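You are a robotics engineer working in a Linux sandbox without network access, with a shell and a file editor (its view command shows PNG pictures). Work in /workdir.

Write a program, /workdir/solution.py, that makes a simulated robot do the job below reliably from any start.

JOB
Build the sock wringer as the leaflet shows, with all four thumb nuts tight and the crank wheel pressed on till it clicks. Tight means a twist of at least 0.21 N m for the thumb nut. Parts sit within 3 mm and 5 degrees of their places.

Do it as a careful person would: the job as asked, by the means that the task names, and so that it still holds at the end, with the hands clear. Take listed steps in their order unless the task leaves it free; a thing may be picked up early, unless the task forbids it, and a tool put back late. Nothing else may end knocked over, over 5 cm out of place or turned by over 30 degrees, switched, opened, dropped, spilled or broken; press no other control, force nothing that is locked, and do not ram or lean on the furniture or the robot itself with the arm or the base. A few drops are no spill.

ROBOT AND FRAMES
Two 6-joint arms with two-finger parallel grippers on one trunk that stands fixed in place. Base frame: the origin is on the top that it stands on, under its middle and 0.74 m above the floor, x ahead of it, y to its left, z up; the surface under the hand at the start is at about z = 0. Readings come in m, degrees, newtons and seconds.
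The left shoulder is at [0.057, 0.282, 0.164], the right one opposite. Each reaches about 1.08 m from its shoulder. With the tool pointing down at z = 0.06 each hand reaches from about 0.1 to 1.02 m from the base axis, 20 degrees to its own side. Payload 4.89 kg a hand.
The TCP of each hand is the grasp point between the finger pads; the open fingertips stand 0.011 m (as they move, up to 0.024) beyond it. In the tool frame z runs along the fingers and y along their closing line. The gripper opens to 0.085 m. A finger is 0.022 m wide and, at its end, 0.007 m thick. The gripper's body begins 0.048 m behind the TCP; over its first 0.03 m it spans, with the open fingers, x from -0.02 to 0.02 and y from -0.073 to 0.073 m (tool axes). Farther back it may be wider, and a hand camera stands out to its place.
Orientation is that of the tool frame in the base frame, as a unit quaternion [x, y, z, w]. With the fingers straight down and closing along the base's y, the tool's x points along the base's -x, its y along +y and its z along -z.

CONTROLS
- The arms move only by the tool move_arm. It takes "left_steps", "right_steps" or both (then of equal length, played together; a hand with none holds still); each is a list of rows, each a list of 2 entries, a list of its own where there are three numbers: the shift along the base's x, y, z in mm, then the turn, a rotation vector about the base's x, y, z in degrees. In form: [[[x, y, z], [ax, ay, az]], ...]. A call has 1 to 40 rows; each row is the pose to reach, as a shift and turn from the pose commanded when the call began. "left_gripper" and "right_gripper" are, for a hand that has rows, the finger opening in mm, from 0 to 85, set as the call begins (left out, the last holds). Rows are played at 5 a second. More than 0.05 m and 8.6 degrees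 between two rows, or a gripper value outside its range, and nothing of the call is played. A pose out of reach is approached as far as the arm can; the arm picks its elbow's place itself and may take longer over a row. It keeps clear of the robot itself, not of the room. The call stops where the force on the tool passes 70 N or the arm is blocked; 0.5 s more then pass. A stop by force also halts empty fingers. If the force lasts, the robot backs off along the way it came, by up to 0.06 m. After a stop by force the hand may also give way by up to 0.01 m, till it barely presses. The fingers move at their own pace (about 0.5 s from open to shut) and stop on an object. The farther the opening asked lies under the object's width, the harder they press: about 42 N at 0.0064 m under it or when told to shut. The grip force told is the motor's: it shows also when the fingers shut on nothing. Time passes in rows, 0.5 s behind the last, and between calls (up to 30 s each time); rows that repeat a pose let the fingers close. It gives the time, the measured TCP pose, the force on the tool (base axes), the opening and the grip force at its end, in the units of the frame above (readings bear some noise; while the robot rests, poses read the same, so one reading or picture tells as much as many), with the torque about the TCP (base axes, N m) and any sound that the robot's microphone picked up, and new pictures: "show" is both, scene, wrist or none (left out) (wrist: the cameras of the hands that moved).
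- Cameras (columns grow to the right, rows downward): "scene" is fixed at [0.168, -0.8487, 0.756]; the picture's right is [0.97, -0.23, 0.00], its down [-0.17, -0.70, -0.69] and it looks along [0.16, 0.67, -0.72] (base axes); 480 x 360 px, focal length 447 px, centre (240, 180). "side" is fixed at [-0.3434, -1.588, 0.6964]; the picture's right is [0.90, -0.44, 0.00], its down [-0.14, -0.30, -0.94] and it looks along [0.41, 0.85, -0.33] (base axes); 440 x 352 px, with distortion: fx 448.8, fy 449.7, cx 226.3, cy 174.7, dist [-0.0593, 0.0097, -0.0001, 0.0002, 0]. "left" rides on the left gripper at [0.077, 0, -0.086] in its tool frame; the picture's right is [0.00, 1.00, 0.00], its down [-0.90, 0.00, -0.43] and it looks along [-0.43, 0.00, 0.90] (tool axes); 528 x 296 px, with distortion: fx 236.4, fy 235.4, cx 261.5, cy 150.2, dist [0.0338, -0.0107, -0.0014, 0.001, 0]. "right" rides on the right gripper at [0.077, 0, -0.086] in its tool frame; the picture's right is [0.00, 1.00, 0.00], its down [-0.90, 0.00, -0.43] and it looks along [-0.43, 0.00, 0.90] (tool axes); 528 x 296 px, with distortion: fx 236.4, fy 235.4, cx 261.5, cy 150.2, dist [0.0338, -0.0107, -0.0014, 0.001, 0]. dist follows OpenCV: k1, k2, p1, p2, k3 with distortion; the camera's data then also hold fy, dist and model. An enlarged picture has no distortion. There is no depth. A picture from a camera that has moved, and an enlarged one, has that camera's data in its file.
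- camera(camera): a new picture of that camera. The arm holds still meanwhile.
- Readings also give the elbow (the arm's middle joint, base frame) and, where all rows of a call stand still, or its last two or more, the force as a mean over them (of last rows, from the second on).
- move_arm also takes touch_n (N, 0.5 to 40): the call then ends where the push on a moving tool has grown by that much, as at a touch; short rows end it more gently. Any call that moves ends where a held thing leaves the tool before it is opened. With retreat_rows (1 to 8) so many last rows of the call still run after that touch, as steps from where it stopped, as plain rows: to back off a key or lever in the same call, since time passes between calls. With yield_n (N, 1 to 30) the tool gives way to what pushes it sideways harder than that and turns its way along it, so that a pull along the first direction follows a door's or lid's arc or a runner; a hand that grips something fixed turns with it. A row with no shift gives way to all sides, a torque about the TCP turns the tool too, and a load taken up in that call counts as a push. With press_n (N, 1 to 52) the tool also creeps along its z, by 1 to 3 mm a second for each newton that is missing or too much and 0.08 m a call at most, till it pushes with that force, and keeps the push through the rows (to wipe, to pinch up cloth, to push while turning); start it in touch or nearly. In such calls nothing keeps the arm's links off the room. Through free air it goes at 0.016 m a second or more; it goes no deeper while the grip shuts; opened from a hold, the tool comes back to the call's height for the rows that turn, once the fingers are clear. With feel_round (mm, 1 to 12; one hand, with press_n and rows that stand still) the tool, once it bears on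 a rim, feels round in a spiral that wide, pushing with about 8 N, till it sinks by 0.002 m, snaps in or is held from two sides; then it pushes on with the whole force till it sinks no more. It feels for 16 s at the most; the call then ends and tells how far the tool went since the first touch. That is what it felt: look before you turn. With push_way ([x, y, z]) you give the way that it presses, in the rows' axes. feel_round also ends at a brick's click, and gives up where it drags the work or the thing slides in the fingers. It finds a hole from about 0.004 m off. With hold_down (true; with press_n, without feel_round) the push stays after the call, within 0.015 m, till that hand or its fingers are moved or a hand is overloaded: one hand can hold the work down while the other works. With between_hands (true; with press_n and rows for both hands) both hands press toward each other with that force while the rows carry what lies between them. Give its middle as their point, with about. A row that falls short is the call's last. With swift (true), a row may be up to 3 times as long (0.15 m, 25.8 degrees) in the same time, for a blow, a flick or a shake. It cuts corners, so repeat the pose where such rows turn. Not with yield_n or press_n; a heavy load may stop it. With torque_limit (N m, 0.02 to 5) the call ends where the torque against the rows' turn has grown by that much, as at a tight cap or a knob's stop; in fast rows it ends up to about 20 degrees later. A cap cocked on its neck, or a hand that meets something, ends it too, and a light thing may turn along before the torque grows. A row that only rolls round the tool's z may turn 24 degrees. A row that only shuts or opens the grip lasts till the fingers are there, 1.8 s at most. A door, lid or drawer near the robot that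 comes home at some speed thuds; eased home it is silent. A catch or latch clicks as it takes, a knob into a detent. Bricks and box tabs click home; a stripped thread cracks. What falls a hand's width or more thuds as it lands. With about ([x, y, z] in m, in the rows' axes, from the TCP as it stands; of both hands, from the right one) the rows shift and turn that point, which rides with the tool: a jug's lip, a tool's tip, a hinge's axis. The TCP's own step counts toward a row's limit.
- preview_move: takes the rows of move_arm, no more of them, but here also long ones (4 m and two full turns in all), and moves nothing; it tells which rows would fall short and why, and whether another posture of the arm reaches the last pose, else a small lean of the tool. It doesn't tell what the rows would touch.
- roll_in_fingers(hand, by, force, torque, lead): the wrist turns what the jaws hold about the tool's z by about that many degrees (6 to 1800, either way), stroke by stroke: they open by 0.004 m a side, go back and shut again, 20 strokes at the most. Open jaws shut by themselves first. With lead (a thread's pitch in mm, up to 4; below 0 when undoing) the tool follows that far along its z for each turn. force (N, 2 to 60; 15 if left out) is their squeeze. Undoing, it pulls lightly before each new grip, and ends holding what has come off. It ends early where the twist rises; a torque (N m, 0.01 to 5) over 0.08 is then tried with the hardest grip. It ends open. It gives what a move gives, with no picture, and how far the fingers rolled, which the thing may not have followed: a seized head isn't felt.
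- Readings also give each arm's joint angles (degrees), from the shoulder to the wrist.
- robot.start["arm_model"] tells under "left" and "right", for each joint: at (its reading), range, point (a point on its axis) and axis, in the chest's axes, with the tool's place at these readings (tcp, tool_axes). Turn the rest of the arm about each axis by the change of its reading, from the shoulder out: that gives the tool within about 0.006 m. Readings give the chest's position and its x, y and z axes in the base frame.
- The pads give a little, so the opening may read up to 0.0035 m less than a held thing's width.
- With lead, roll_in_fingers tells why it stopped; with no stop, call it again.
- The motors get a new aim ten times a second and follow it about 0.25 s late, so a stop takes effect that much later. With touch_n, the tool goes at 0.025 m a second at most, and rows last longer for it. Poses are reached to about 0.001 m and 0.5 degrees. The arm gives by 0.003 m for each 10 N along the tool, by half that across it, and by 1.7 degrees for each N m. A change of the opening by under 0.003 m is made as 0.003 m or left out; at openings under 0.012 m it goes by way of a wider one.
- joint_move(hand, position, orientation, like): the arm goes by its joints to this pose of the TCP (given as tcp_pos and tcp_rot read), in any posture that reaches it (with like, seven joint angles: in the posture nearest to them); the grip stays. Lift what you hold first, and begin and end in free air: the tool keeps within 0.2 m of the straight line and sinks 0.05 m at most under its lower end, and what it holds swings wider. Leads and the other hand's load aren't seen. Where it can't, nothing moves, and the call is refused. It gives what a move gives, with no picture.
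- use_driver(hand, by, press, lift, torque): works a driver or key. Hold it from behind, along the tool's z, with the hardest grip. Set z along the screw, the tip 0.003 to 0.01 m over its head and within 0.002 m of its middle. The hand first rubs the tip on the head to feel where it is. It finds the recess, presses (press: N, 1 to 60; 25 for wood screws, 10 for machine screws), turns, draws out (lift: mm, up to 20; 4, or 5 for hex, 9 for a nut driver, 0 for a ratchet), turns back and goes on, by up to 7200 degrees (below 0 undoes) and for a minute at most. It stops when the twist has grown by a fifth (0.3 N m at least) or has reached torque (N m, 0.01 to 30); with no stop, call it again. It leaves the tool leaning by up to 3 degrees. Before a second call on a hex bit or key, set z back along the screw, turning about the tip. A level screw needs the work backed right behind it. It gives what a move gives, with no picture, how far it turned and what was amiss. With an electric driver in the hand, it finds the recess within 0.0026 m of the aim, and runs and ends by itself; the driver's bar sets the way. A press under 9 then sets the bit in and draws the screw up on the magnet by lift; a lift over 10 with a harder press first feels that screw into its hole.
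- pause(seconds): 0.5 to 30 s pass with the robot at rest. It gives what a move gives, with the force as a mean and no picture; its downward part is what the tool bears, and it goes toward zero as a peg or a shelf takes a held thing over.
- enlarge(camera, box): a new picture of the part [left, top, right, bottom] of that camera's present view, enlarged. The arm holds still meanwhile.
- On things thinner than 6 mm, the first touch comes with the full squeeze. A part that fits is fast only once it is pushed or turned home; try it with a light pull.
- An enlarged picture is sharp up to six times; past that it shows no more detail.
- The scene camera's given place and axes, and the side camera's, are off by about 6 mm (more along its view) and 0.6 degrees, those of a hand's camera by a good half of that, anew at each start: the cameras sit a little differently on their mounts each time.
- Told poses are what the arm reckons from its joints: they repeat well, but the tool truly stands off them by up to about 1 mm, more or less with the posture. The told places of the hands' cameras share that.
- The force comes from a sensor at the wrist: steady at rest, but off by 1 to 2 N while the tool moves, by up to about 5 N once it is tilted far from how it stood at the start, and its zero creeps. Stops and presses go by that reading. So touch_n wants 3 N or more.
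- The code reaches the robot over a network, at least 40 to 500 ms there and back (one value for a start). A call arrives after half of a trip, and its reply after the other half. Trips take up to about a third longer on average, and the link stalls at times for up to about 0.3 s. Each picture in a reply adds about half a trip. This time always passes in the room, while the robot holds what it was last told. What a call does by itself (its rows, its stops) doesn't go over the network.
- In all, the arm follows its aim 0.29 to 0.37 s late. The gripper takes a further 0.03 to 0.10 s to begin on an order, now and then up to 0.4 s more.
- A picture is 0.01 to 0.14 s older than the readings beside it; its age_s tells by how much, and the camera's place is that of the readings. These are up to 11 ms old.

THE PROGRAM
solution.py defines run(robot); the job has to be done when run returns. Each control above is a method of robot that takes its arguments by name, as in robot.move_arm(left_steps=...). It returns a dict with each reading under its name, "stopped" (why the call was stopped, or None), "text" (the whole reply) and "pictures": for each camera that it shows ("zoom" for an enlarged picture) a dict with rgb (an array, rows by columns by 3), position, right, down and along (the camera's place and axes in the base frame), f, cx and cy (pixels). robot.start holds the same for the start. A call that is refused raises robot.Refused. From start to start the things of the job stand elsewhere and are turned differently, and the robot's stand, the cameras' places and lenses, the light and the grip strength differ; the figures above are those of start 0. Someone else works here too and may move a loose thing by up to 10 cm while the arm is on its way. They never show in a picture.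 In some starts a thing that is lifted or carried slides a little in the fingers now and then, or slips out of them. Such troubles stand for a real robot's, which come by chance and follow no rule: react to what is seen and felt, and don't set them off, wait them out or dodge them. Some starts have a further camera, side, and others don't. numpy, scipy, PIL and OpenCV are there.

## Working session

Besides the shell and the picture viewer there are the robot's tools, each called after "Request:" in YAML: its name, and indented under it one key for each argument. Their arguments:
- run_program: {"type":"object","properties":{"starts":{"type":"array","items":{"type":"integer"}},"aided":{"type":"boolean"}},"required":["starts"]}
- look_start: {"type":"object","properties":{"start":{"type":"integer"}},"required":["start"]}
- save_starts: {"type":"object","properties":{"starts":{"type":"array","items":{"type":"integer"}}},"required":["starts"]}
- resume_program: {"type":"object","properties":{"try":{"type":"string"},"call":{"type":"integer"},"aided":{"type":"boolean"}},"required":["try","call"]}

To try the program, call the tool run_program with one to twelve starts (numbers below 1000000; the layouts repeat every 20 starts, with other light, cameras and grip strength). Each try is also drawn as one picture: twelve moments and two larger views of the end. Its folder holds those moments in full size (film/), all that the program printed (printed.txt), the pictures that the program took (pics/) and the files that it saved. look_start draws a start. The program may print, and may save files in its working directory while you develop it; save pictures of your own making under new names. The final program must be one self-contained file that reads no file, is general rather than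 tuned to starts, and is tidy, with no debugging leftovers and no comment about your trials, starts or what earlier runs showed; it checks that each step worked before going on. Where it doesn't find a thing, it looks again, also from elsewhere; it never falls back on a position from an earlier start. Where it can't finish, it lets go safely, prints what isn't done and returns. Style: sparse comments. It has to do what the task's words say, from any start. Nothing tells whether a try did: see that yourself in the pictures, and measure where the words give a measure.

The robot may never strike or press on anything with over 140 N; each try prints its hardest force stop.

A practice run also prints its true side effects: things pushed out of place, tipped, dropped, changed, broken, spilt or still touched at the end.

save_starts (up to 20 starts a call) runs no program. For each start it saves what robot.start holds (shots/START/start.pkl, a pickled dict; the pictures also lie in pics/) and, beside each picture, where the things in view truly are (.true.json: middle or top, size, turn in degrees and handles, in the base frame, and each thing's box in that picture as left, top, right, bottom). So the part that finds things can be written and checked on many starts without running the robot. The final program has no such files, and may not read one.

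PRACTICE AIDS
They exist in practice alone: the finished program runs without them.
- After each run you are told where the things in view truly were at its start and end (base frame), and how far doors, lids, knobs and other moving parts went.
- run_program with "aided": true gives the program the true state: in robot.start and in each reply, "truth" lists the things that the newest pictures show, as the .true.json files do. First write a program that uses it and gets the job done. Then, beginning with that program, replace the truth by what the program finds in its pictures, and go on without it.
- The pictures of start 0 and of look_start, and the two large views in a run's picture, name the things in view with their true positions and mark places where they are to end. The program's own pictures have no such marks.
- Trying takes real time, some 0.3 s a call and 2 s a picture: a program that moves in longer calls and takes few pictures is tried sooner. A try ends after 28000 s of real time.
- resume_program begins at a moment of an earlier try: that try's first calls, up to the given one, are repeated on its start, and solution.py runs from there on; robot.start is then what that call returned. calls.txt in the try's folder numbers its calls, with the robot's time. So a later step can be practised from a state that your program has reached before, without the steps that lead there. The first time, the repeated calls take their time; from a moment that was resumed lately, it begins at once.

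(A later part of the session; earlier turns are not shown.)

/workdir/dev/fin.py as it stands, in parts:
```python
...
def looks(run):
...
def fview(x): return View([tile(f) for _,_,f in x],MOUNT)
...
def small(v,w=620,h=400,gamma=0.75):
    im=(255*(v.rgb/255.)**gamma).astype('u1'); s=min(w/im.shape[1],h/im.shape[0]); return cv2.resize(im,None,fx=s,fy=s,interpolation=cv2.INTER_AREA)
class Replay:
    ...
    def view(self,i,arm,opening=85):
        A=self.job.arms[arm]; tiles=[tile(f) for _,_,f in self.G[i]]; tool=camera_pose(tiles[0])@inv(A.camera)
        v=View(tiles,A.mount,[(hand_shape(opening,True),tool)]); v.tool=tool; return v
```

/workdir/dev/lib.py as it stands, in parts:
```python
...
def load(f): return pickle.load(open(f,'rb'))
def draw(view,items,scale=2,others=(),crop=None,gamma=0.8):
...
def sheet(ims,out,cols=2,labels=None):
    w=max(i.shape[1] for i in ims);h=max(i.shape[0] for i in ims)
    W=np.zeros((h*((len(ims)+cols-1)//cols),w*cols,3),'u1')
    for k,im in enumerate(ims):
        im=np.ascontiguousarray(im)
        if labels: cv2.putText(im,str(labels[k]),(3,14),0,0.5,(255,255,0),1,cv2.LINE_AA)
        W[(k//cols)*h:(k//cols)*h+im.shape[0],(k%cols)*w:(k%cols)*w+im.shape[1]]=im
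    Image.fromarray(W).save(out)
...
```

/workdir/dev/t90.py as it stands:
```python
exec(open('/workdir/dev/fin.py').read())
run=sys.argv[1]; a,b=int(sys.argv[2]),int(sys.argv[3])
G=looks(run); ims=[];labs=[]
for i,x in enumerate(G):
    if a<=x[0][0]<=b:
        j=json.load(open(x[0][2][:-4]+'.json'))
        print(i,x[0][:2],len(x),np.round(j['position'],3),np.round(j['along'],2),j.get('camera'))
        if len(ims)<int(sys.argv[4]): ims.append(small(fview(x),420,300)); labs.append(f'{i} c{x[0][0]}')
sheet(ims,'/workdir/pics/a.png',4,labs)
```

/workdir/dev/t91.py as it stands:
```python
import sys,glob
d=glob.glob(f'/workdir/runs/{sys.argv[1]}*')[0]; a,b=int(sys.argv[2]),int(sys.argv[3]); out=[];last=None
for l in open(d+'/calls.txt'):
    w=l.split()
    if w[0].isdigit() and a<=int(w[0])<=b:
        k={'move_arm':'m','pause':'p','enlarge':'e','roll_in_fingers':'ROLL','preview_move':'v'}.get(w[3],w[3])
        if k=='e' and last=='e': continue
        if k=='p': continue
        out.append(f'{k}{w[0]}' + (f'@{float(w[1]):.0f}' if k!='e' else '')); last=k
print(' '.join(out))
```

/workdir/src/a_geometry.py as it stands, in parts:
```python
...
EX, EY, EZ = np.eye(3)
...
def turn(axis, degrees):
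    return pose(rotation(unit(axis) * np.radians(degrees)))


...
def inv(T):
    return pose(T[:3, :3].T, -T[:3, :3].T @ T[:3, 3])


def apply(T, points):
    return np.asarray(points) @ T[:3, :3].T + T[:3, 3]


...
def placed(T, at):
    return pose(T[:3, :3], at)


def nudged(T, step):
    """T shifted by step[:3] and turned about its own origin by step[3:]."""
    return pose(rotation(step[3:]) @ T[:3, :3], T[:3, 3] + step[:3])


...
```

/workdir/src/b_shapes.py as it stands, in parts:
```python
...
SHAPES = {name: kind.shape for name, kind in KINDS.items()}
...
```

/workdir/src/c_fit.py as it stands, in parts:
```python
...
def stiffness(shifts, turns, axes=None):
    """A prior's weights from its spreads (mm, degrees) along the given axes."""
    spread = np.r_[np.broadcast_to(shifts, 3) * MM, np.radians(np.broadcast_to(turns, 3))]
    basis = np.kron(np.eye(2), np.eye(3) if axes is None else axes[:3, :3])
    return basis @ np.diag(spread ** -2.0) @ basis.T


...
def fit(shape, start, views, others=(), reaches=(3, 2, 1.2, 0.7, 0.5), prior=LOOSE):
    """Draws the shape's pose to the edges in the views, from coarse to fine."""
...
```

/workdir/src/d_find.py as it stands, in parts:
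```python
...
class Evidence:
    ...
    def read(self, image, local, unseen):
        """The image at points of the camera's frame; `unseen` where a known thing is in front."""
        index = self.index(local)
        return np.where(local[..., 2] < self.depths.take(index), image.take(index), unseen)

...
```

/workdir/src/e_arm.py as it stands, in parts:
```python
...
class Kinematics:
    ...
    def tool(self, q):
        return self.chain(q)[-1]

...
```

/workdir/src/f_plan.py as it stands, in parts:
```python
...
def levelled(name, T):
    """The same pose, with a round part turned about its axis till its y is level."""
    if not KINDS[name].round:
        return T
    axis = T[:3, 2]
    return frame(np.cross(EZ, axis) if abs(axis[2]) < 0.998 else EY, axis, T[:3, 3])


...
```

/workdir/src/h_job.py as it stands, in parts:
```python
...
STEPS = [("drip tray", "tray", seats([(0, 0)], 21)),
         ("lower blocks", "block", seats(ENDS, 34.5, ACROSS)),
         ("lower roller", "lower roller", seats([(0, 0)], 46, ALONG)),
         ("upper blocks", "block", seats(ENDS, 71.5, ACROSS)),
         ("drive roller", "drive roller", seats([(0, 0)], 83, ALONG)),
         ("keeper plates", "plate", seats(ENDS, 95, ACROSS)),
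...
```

View /workdir/pics/a.png

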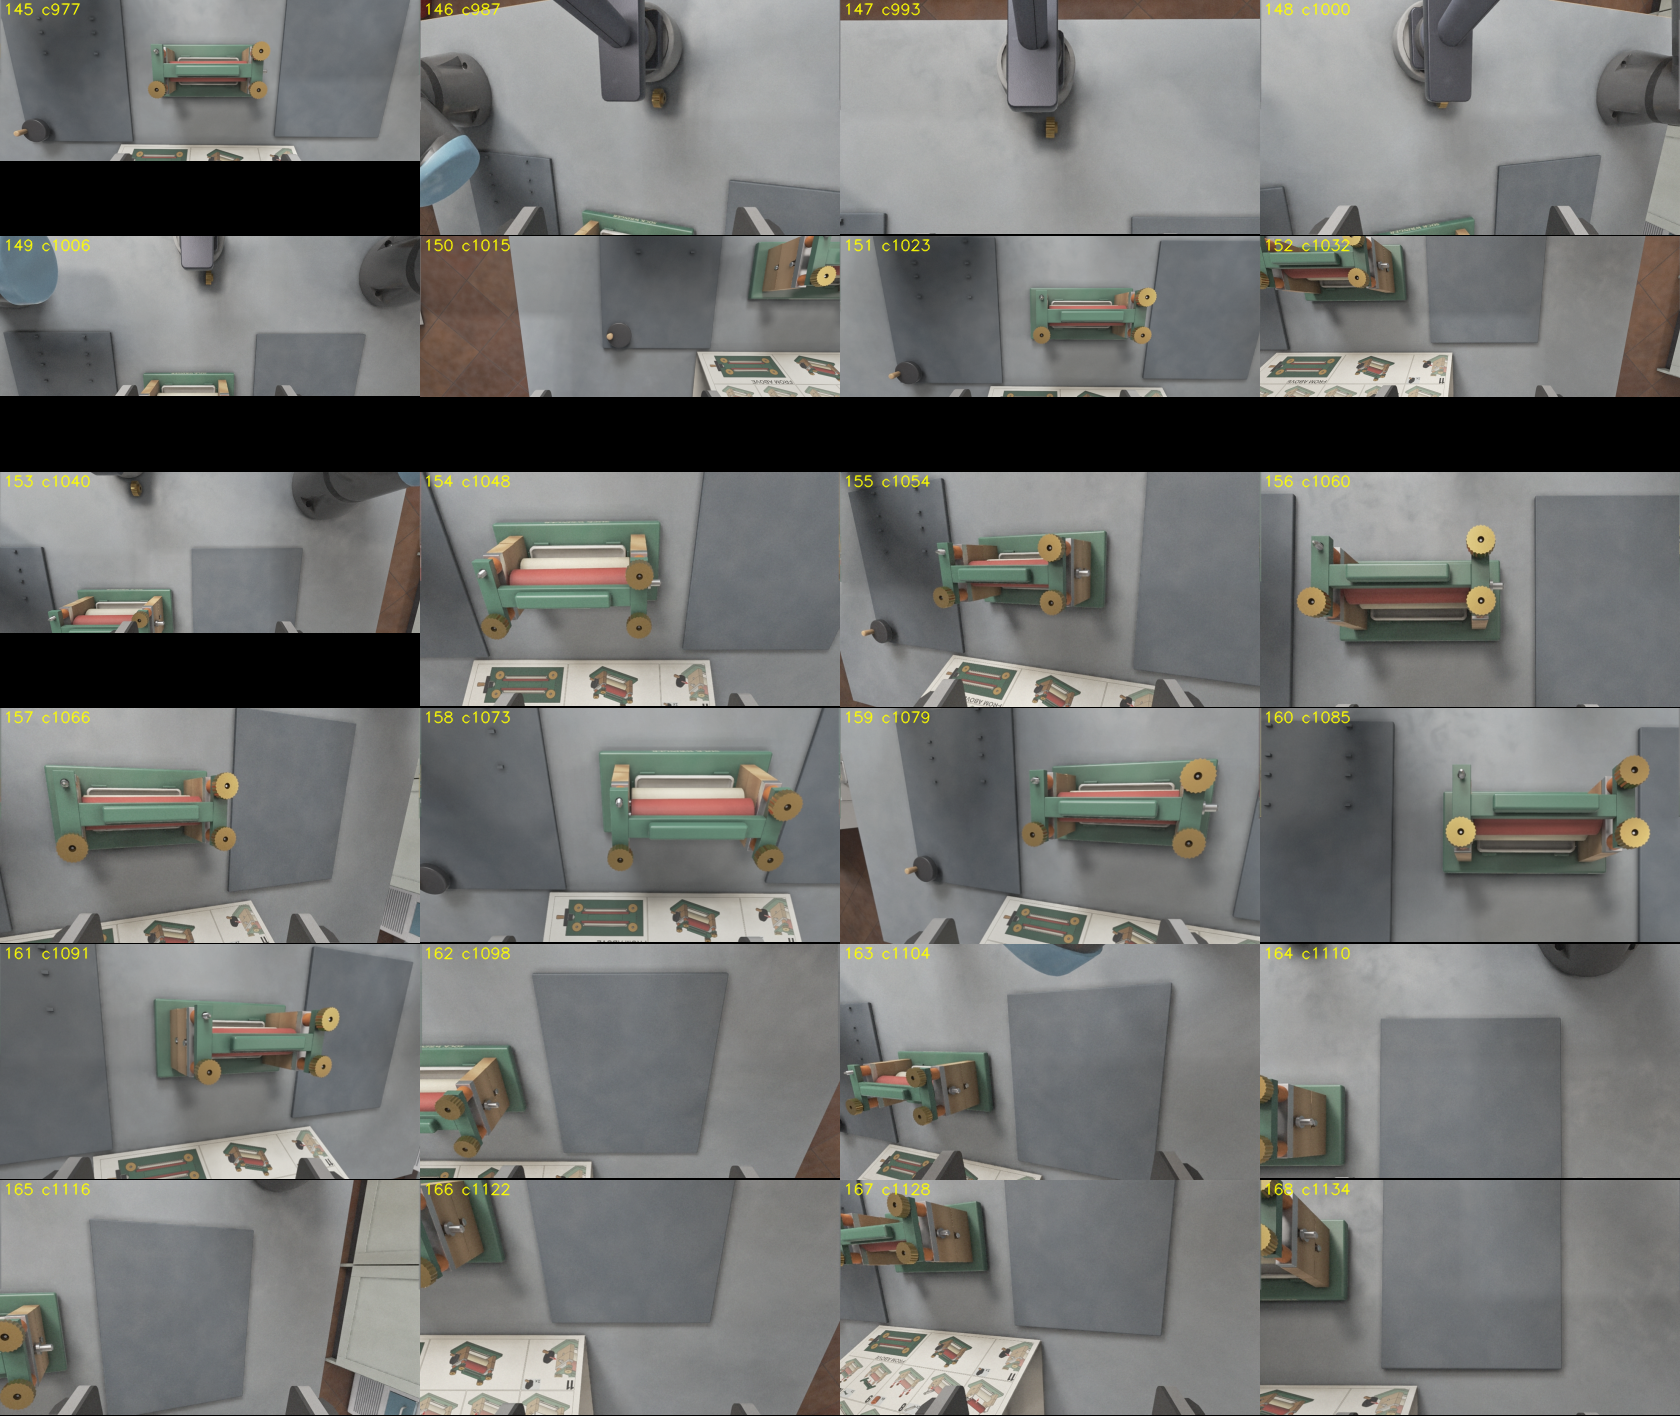

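```bash
cd /workdir; python3 dev/t91.py 045_start169 600 820; python3 dev/t90.py 045_start169 668 816 24 | cut -c1-80
```

```text
e601 m603@1040 e605 v607@1044 m608@1046 m609@1048 m610@1051 m611@1053 m612@1055 m613@1060 e615 m626@1070 m627@1072 m628@1074 m629@1078 m630@1079 m631@1083 m632@1085 m633@1087 e635 m637@1101 m638@1105 e640 m641@1109 e643 v644@1112 m645@1114 m646@1116 m647@1119 m648@1121 m649@1124 m650@1127 e652 m660@1136 m661@1137 m662@1141 m663@1146 ROLL664@1211 m665@1213 ROLL666@1275 m667@1277 ROLL668@1310 m669@1312 m670@1315 m671@1322 e673 m674@1326 e676 v677@1330 m678@1332 e680 v681@1339 m682@1341 e684 v685@1350 m686@1351 m687@1353 m688@1355 m689@1358 m690@1361 m691@1363 m692@1366 m693@1368 m694@1370 m695@1375 m696@1379 e698 m704@1389 m705@1394 e707 m711@1399 e713 m717@1405 e719 m723@1412 e725 m729@1424 e731 m737@1434 m738@1436 e740 m746@1446 e748 m754@1457 m755@1460 e757 m763@1470 e765 m771@1486 e773 m774@1490 e776 v777@1499 m778@1501 m779@1503 m780@1506 m781@1508 m782@1510 m783@1518 m784@1522 e786 m787@1525 m788@1528 m789@1530 m790@1532 m791@1535 m792@1541 e794 m795@1545 e797 v798@1548 m799@1550 m800@1552 m801@1555 m802@1557 m803@1560 m804@1562 e806 m813@1570 m814@1574 m815@1579 ROLL816@1642 m817@1644 ROLL818@1706 m819@1708 ROLL820@1742
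103 (673, 1323.3) 1 [0.117 0.28  0.256] [ 0.3 -0.3 -0.9] None
104 (676, 1327.5) 1 [0.209 0.301 0.24 ] [ 0.13 -0.13 -0.98] None
105 (680, 1333.9) 1 [0.204 0.292 0.239] [ 0.18 -0.05 -0.98] None
106 (684, 1343.0) 1 [0.209 0.3   0.239] [ 0.13 -0.13 -0.98] None
107 (698, 1381.0) 6 [ 0.345 -0.029  0.45 ] [ 0.24  0.   -0.97] None
108 (707, 1395.2) 4 [0.184 0.066 0.41 ] [ 0.57  0.   -0.82] None
109 (713, 1401.2) 4 [0.294 0.196 0.411] [ 0.29 -0.35 -0.89] None
110 (719, 1407.1) 4 [0.404 0.066 0.42 ] [-0.02  0.   -1.  ] None
111 (725, 1413.2) 4 [ 0.294 -0.064  0.41 ] [ 0.28  0.36 -0.89] None
112 (731, 1426.1) 6 [0.314 0.066 0.45 ] [ 0.23  0.   -0.97] None
113 (740, 1438.1) 6 [ 0.42 -0.4   0.45] [ 0.24  0.   -0.97] None
114 (748, 1447.8) 6 [ 0.33  -0.1    0.451] [ 0.24  0.   -0.97] None
115 (757, 1461.7) 6 [0.42 0.22 0.45] [ 0.23  0.   -0.97] None
116 (765, 1471.3) 6 [0.19 0.17 0.45] [ 0.23  0.   -0.97] None
117 (773, 1487.5) 1 [0.292 0.2   0.255] [ 0.   -0.43 -0.9 ] None
118 (776, 1491.4) 1 [0.371 0.216 0.217] [ 0.01 -0.5  -0.86] None
119 (786, 1523.2) 1 [0.24  0.068 0.093] [ 0.01  0.94 -0.34] None
120 (794, 1543.1) 1 [0.134 0.17  0.253] [ 0.37 -0.22 -0.9 ] None
121 (797, 1547.0) 1 [0.174 0.239 0.223] [ 0.37 -0.22 -0.9 ] None
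122 (806, 1564.3) 2 [0.25  0.088 0.266] [ 0.37 -0.21 -0.9 ] None
123 (809, 1566.9) 4 [0.25  0.088 0.266] [ 0.37 -0.21 -0.9 ] None
```

View /workdir/pics/a.png

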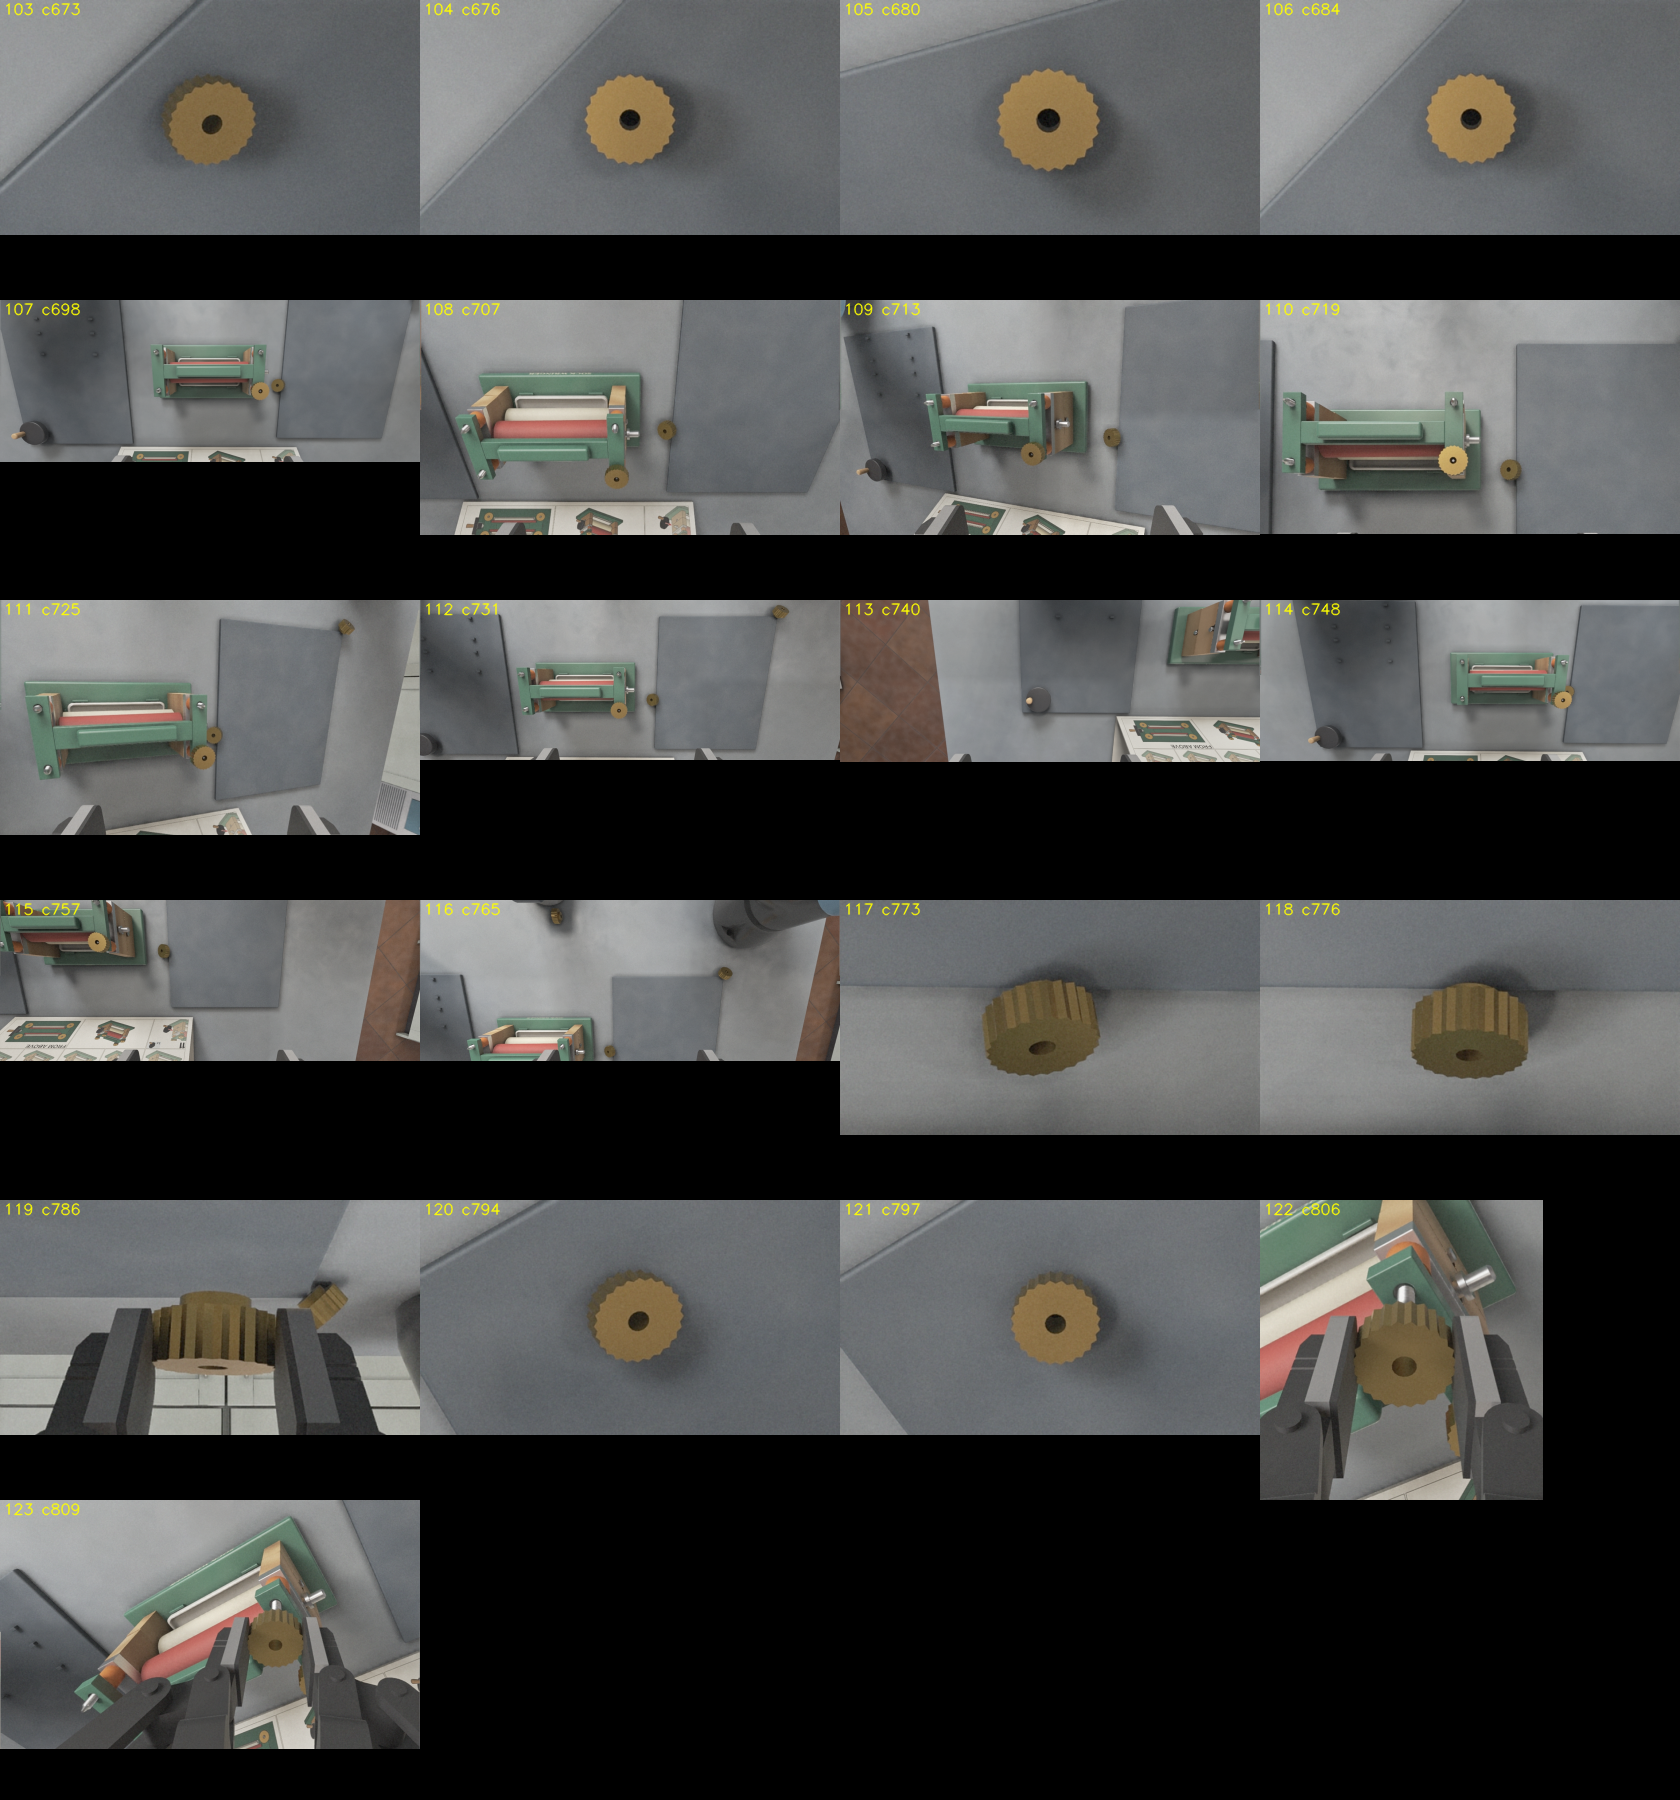

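```bash
cd /workdir; python3 - <<'E'
exec(open('/workdir/dev/fin.py').read())
for t in json.load(open('/workdir/shots/169/pics/000_scene.true.json'))['things']+json.load(open('/workdir/shots/169/pics/000_left.true.json'))['things']+json.load(open('/workdir/shots/169/pics/000_side.true.json'))['things']:
    if 'nut' in t['name']: print(t)
G=looks('045_start169'); idx=[3,4,5,6,7,8]+list(range(124,145))[:18]
sheet([small(fview(G[i]),420,260) for i in idx],'/workdir/pics/a.png',4,[f'{i} c{G[i][0][0]}' for i in idx])
E
python3 dev/t91.py 045_start169 820 967
```

```text
{'name': 'thumb nut', 'centre': [0.189, 0.379, 0.012], 'size': [0.028, 0.028, 0.015], 'yaw': -94.0, 'tilt': 44, 'foot_top_z': [-0.005, 0.029], 'box': [319, 135, 328, 140]}
{'name': 'thumb nut', 'centre': [0.189, 0.379, 0.012], 'size': [0.028, 0.028, 0.015], 'yaw': -94.0, 'tilt': 44, 'foot_top_z': [-0.005, 0.029]}
{'name': 'thumb nut', 'centre': [0.189, 0.379, 0.012], 'size': [0.028, 0.028, 0.015], 'yaw': -94.0, 'tilt': 44, 'foot_top_z': [-0.005, 0.029], 'box': [240, 300, 257, 318]}
ROLL820@1742 m821@1744 m822@1746 m823@1756 m824@1759 m825@1762 m826@1764 e828 v829@1769 m830@1770 m831@1772 m832@1776 m833@1778 m834@1780 m835@1783 m836@1788 m837@1792 e839 m845@1802 m846@1805 e848 m852@1811 e854 m858@1817 e860 m864@1833 m865@1835 m866@1838 e868 m869@1850 m870@1852 e872 m873@1865 m874@1867 e876 v877@1877 m878@1878 m879@1880 m880@1884 m881@1886 m882@1888 m883@1895 e885 m886@1899 m887@1902 m888@1904 m889@1906 m890@1909 m891@1912 e893 m894@1916 e896 m897@1924 e899 v900@1930 m901@1932 m902@1934 m903@1936 m904@1939 m905@1941 m906@1943 m907@1945 m908@1949 m909@1954 e911 m917@1964 m918@1967 e920 m924@1973 e926 m930@1979 e932 m936@1985 e938 m942@1994 e944 m945@1998 e947 v948@2003 m949@2004 m950@2006 m951@2008 m952@2012 m953@2014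 m954@2017 m955@2021 e957 m963@2029 m964@2030 m965@2034 m966@2039 ROLL967@2104
```

View /workdir/pics/a.png

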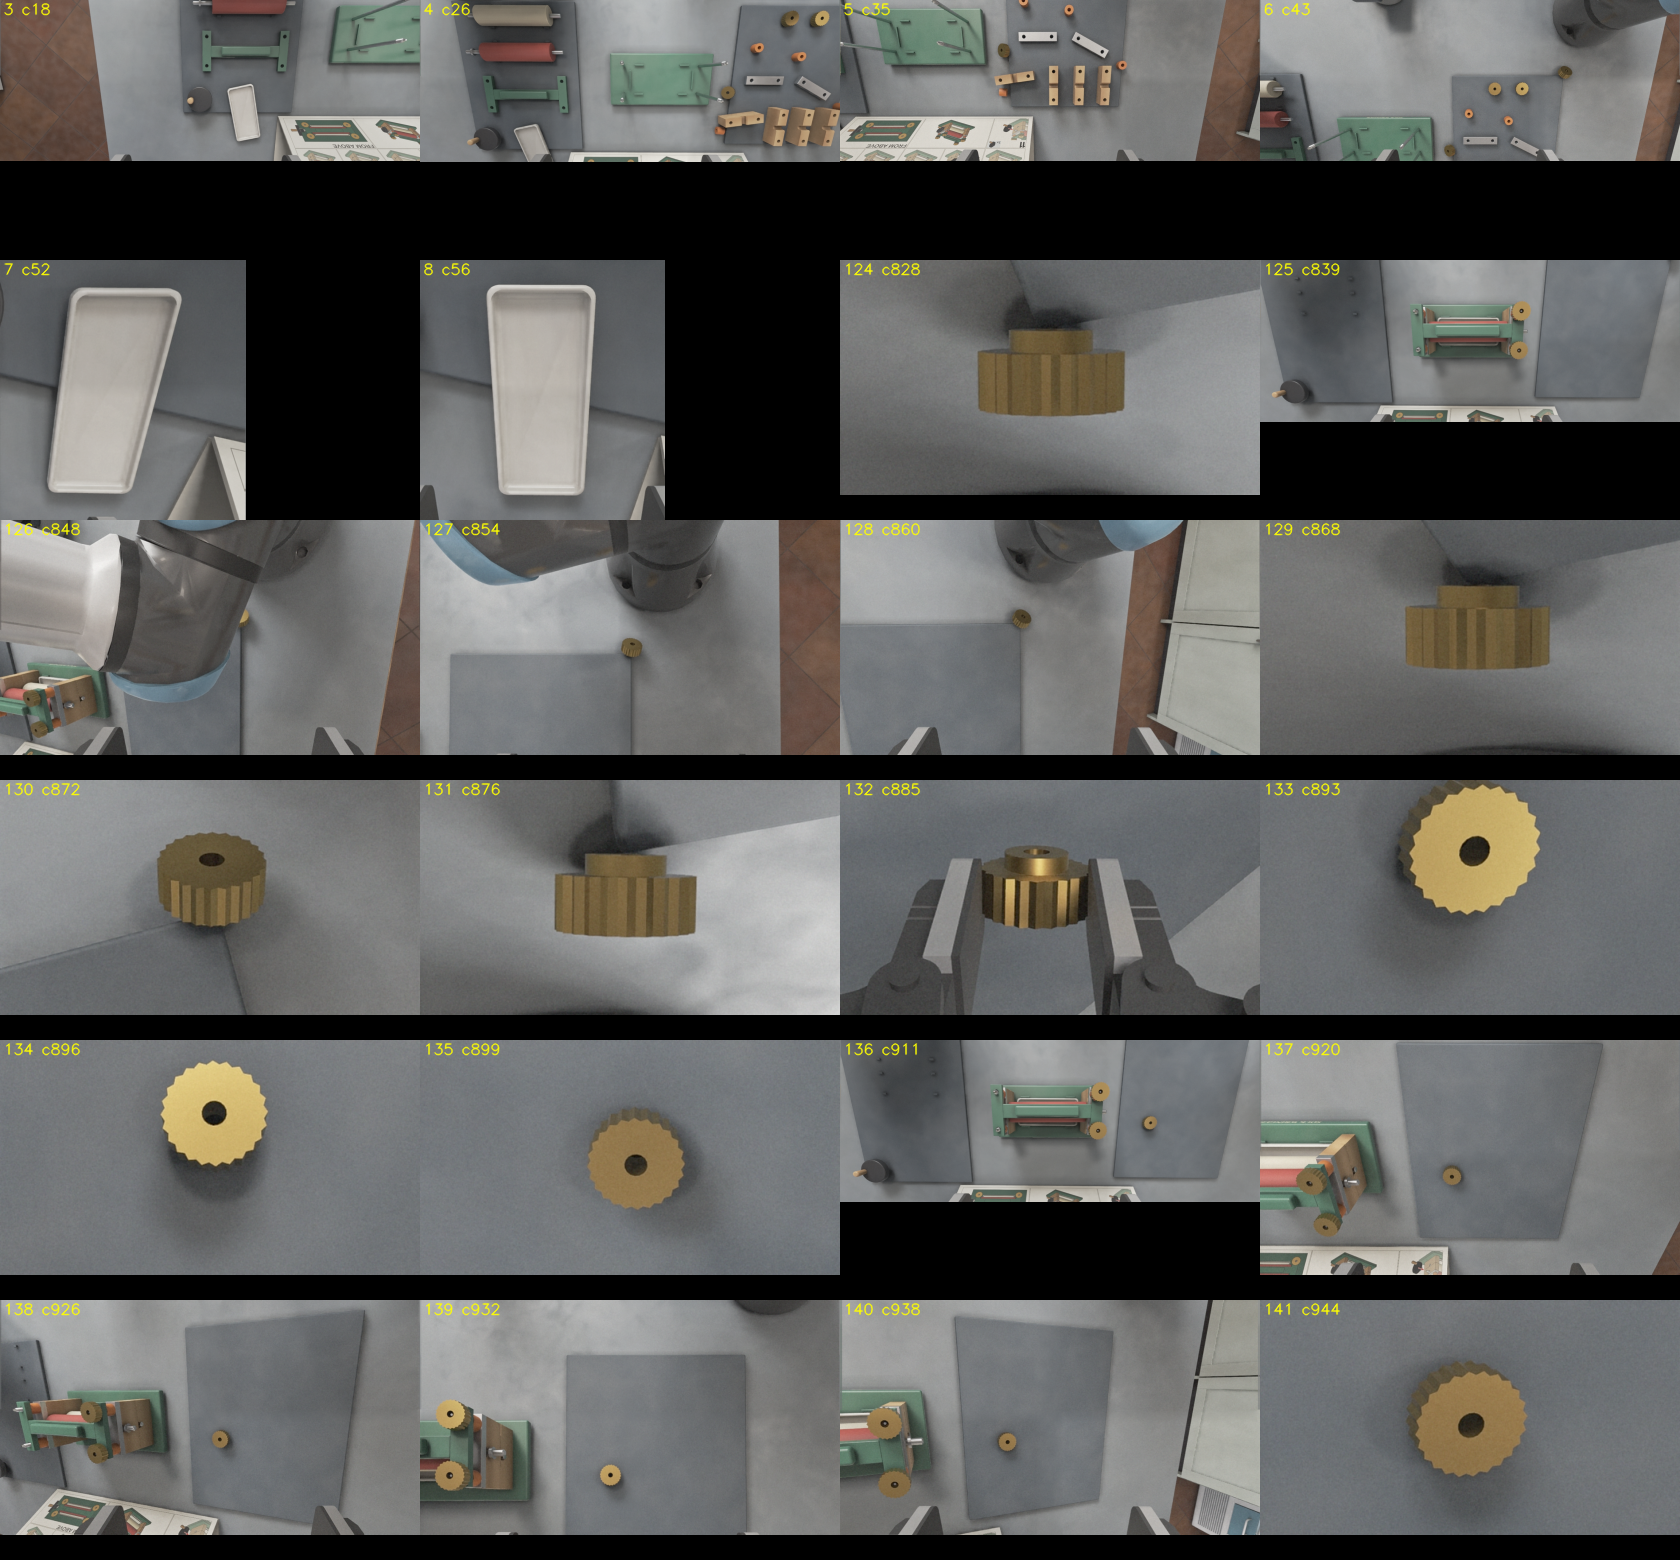

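```bash
cd /workdir; cat > dev/t94.py <<'E'
exec(open('/workdir/dev/fin.py').read())
R=Replay('045_start172'); job=R.job
B0=placed(turn(EZ,-91.5),(0.3438,0.0175,0)); shape=SHAPES['drive roller']
def rel(T): return '%s ax%s'%(np.round(apply(inv(B0),T[:3,3])*1000,1),np.round(B0[:3,:3].T@T[:3,2],3))
ims=[]
for i in (51,70,89):
    v=R.view(i,'right',35); tool=v.tool
    T=levelled('drive roller',placed(B0@STEPS[4][2][0],(0.3438,0.0175,0.170)))
    best=fit(shape,T,[v],(),(1.2,0.7,0.5),stiffness((0.3,0.3,0.15),(0.2,0.5,0.2),tool)); print(i,'tight',rel(best.pose),'%.2f'%best.support)
    for down,deg in itertools.product((0,0.004,0.008),(0,-7,7)):
        start=nudged(T,np.r_[-down*EZ,np.radians(deg)*tool[:3,1]])
        f=fit(shape,start,[v],prior=stiffness((1.5,0.3,4),(0.3,6,0.3),tool)); print('   ',down,deg,rel(f.pose),'%.2f'%f.support)
        if i==51 and (down,deg) in((0,0),(0.004,0)): ims.append(draw(v,[(shape,f.pose)],scale=1)[:500])
    if i==51: ims.append(draw(v,[(shape,best.pose)],scale=1)[:500])
sheet(ims,'/workdir/pics/a.png',3)
E
python3 dev/t94.py
```

```text
51 tight [  0.1   0.2 170. ] ax[1.    0.    0.002] 0.82
    0 0 [  0.2   0.2 169.8] ax[1.    0.    0.006] 0.83
    0 -7 [  1.9   0.2 170. ] ax[1.    0.    0.004] 0.83
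    0 7 [  0.6   0.2 169.8] ax[ 1.    -0.     0.008] 0.81
    0.004 0 [  0.2   0.2 169.8] ax[1.    0.    0.008] 0.82
    0.004 -7 [  1.9   0.2 169.9] ax[1.    0.    0.005] 0.83
    0.004 7 [  0.2   0.2 169.8] ax[ 1.    -0.     0.008] 0.82
    0.008 0 [  0.2   0.2 169.7] ax[ 1.    -0.     0.008] 0.82
    0.008 -7 [  1.9   0.2 169.9] ax[1.    0.    0.005] 0.83
    0.008 7 [  0.3   0.2 169.7] ax[ 1.    -0.     0.009] 0.81
70 tight [  0.1  -0.8 170. ] ax[ 1.    -0.001  0.   ] 0.67
    0 0 [  0.4  -0.9 170. ] ax[1.    0.002 0.007] 0.78
    0 -7 [  1.4  -0.8 170.5] ax[ 1.     0.    -0.007] 0.79
    0 7 [  1.   -0.5 172.3] ax[0.999 0.007 0.039] 0.65
    0.004 0 [  0.5  -0.9 169.9] ax[1.    0.002 0.01 ] 0.78
    0.004 -7 [  1.5  -0.9 170.1] ax[1.    0.001 0.001] 0.81
    0.004 7 [  1.1  -0.5 172.1] ax[0.999 0.008 0.043] 0.66
    0.008 0 [  0.5  -0.9 169.8] ax[1.    0.002 0.012] 0.78
    0.008 -7 [  1.6  -0.9 170. ] ax[1.    0.001 0.005] 0.82
    0.008 7 [  1.7  -0.9 169.7] ax[1.    0.001 0.011] 0.80
89 tight [ -0.1   0.  170. ] ax[1.    0.    0.001] 0.24
    0 0 [ -0.2  -1.2 170. ] ax[ 1.    -0.002  0.012] 0.80
    0 -7 [  1.8  -1.2 170.3] ax[ 1.    -0.003  0.002] 0.83
    0 7 [  0.5  -0.5 174.1] ax[0.999 0.002 0.033] 0.66
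    0.004 0 [ -0.2  -1.2 169.9] ax[ 1.    -0.002  0.013] 0.79
    0.004 -7 [  1.9  -1.2 170.2] ax[ 1.    -0.002  0.005] 0.83
    0.004 7 [  0.1  -0.6 173.5] ax[0.999 0.004 0.044] 0.64
    0.008 0 [ -0.2  -1.2 169.8] ax[ 1.    -0.002  0.014] 0.80
    0.008 -7 [  1.9  -1.2 170.1] ax[ 1.    -0.002  0.006] 0.83
    0.008 7 [  1.   -1.2 169.7] ax[ 1.    -0.002  0.017] 0.73
```

View /workdir/pics/a.png

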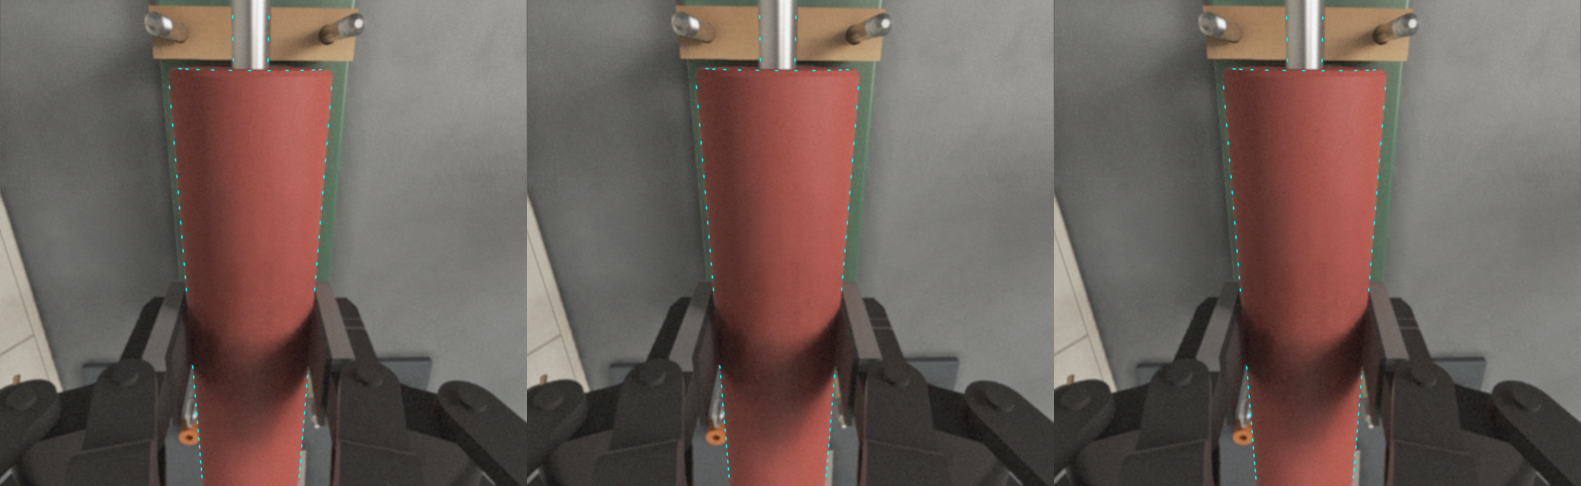

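```bash
cd /workdir; sed -n 288,329p src/b_shapes.py; sed -n 1,75p src/b_shapes.py | grep -n "def " ; sed -n 77,90p src/c_fit.py; ls -d runs/*/v | wc -l;  ls -d runs/*/v | tail -50 | tr '\n' ' '; cat dev/t88.py
```

```text
@dataclass
class Kind:
    """A kind of thing. Its tint is a middle and a spread (see View.tints); its rests are the
    ways it can lie: axis and degrees of tilt, and the span of headings that look different.
    Its flip turns it over into a pose that is easily mistaken for it."""
    shape: Shape
    count: int
    tint: tuple
    rests: list
    round: bool = False
    flip: np.ndarray = None


OVER = turn(EX, 180)
GREEN = ((-0.28, -0.17, -0.3), (0.19, 0.13, 1.5))
SLATE = ((-0.02, 0.03, -0.4), (0.07, 0.07, 0.5))
KINDS = {
    "leaflet": Kind(make_leaflet(), 1, ((0.05, -0.07, 0.6), (0.12, 0.12, 0.55)), [(EY, 30, 20)]),
    "base": Kind(make_base(), 1, GREEN, [(EX, 0, 180)]),
    "roller board": Kind(make_board(320, 250), 1, SLATE, [(EX, 0, 180)]),
    "parts board": Kind(make_board(300, 250), 1, SLATE, [(EX, 0, 180)]),
    "drive roller": Kind(make_roller(True), 1, ((0.7, -0.09, -0.5), (0.35, 0.16, 1.5)), [(EY, 90, 360)], True, OVER),
    "lower roller": Kind(make_roller(False), 1, ((0.11, -0.2, 0.1), (0.09, 0.11, 1.2)), [(EY, 90, 180)], True),
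    "bridge": Kind(make_bridge(), 1, GREEN, [(EX, 0, 180)]),
    "tray": Kind(make_tray(), 1, ((0.04, -0.04, 0.6), (0.09, 0.09, 0.55)), [(EX, 0, 180)]),
    "block": Kind(make_block(), 4, ((0.26, -0.35, 0), (0.16, 0.15, 2)), [(EX, 0, 180), (EX, 90, 360)], False, OVER),
    "crank": Kind(make_crank(), 1, ((0.01, 0, -0.9), (0.09, 0.09, 0.8)),
                  [(EX, 0, 360)] + [(turn(EZ, spin)[:3, 1], 36, 360) for spin in range(0, 360, 72)], False, OVER),
    "nut": Kind(make_nut(), 4, ((0.17, -0.6, 0), (0.2, 0.33, 2)),
                [(EY, 0, 1), (EY, 40, 360), (EY, 180, 1)], True, shift(z=5 * MM) @ OVER),
    "spring": Kind(make_spring(), 4, ((0.6, -0.53, -0.3), (0.27, 0.25, 2)),
                   [(EY, 0, 1), (EY, 30, 360), (EY, 90, 180)], True),
    "plate": Kind(make_plate(), 2, ((0.03, -0.02, 0.3), (0.13, 0.13, 1.2)), [(EX, 0, 180)]),
}
SHAPES = {name: kind.shape for name, kind in KINDS.items()}
BOARDS = ("roller board", "parts board")
FIXTURES = ("leaflet", "base", *BOARDS)
# Flat parts with the same outline from both sides: half the length and width of the face that tells them apart (mm).
FACES = {"tray": (55, 27), "bridge": (45, 10)}

6:    def __init__(self, step):
11:    def line(self, a, b, n1, n2=None, weight=1.0, fillet=0.0):
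18:    def ring(self, centre, radius, face, wall=True, weight=1.0, fillet=0.0):
25:    def box(self, centre, size, edges=True, skin=True, fillet=0.0):
40:    def drum(self, x, y, z0, z1, radius, rims=(True, True), skin=True, sides=True, fillet=0.0):
55:    def outline(self, x, y, z0, z1, r0, r1, weight=1.0):
61:    def holes(self, places, heights, radius, weight=1.0):
65:    def spread(self, half):
69:    def done(self, spacing=3 * MM):
    def unhidden(self, points, others):
        keep = np.ones(len(points), bool)
        if not len(points):
            return keep
        middle = points.mean(0)
        size = np.linalg.norm(points - middle, axis=1).max()
        sight = self.eye - middle
        for shape, T in [*others, *self.covers]:
            along = np.clip((T[:3, 3] - middle) @ sight / (sight @ sight), 0, 1)
            if np.linalg.norm(middle + along * sight - T[:3, 3]) < size + shape.reach:
                back = inv(T)
                keep &= ~shape.hides(apply(back, points), apply(back, self.eye), 0.4 * MM)
        return keep

78
runs/030_start41/v runs/030_start42/v runs/030_start44/v runs/030_start46/v runs/030_start49/v runs/030_start53/v runs/030_start55/v runs/030_start57/v runs/034_start60/v runs/034_start63/v runs/034_start65/v runs/034_start67/v runs/035_start62/v runs/035_start68/v runs/035_start70/v runs/035_start72/v runs/035_start74/v runs/035_start75/v runs/035_start76/v runs/035_start79/v runs/035_start85/v runs/035_start87/v runs/035_start98/v runs/036_start101/v runs/036_start105/v runs/036_start107/v runs/036_start118/v runs/036_start82/v runs/036_start88/v runs/036_start90/v runs/036_start94/v runs/036_start96/v runs/036_start99/v runs/037_start116/v runs/037_start120/v runs/037_start123/v runs/037_start124/v runs/037_start126/v runs/037_start129/v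 runs/037_start131/v runs/037_start133/v runs/037_start135/v runs/037_start137/v runs/037_start138/v runs/037_start49/v runs/038_start138/v runs/041_start145/v runs/042_start159/v runs/043_start152/v runs/044_start152/v exec(open('/workdir/dev/lib.py').read())
import re
for r in sorted(sum((glob.glob(f'runs/{a}*') for a in sys.argv[1:]),[])):
    run=os.path.basename(r); L=open(r+'/log.txt').read().split('\n'); out=[]
    for k,l in enumerate(L):
        m=re.search(r'refine (inspect|verify) (tray|bridge) \[([\d, ]+)\]',l)
        if not m: continue
        ids=[int(x) for x in m[3].split(',')]; vs=[rview(run,i) for i in ids]; job=job_of(run,vs[-1][1]['state']); views=[v for v,_ in vs]
        part=job.named(m[2])[0]
        if m[1]=='verify':
            job.verify(part,views); out.append('%s:%s'%(m[2][0],'ok' if part.seat is not None else 'LOOSE%.0f'%part.pose[2,2])); continue
        was='True' in next(x for x in L[k:] if 'inspect ->' in x)
        now=job.inspect(part,views)
        nxt=next((x for x in L[k:k+8] if 'choose -> [' in x),None); d=0
        if was and nxt: d=np.linalg.norm(np.array([float(x) for x in re.search(r'\[[a-z ]+\[([^\]]+)\]',nxt)[1].split()])-part.pose[:3,3]/MM)
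        out.append('%s%s%s d%.1f'%(m[2][0],'' if now==was else ' CHANGED',' FLIP' if part.pose[2,2]<0 else '',d))
    print(run,*out,sep=' | ',flush=True)
```

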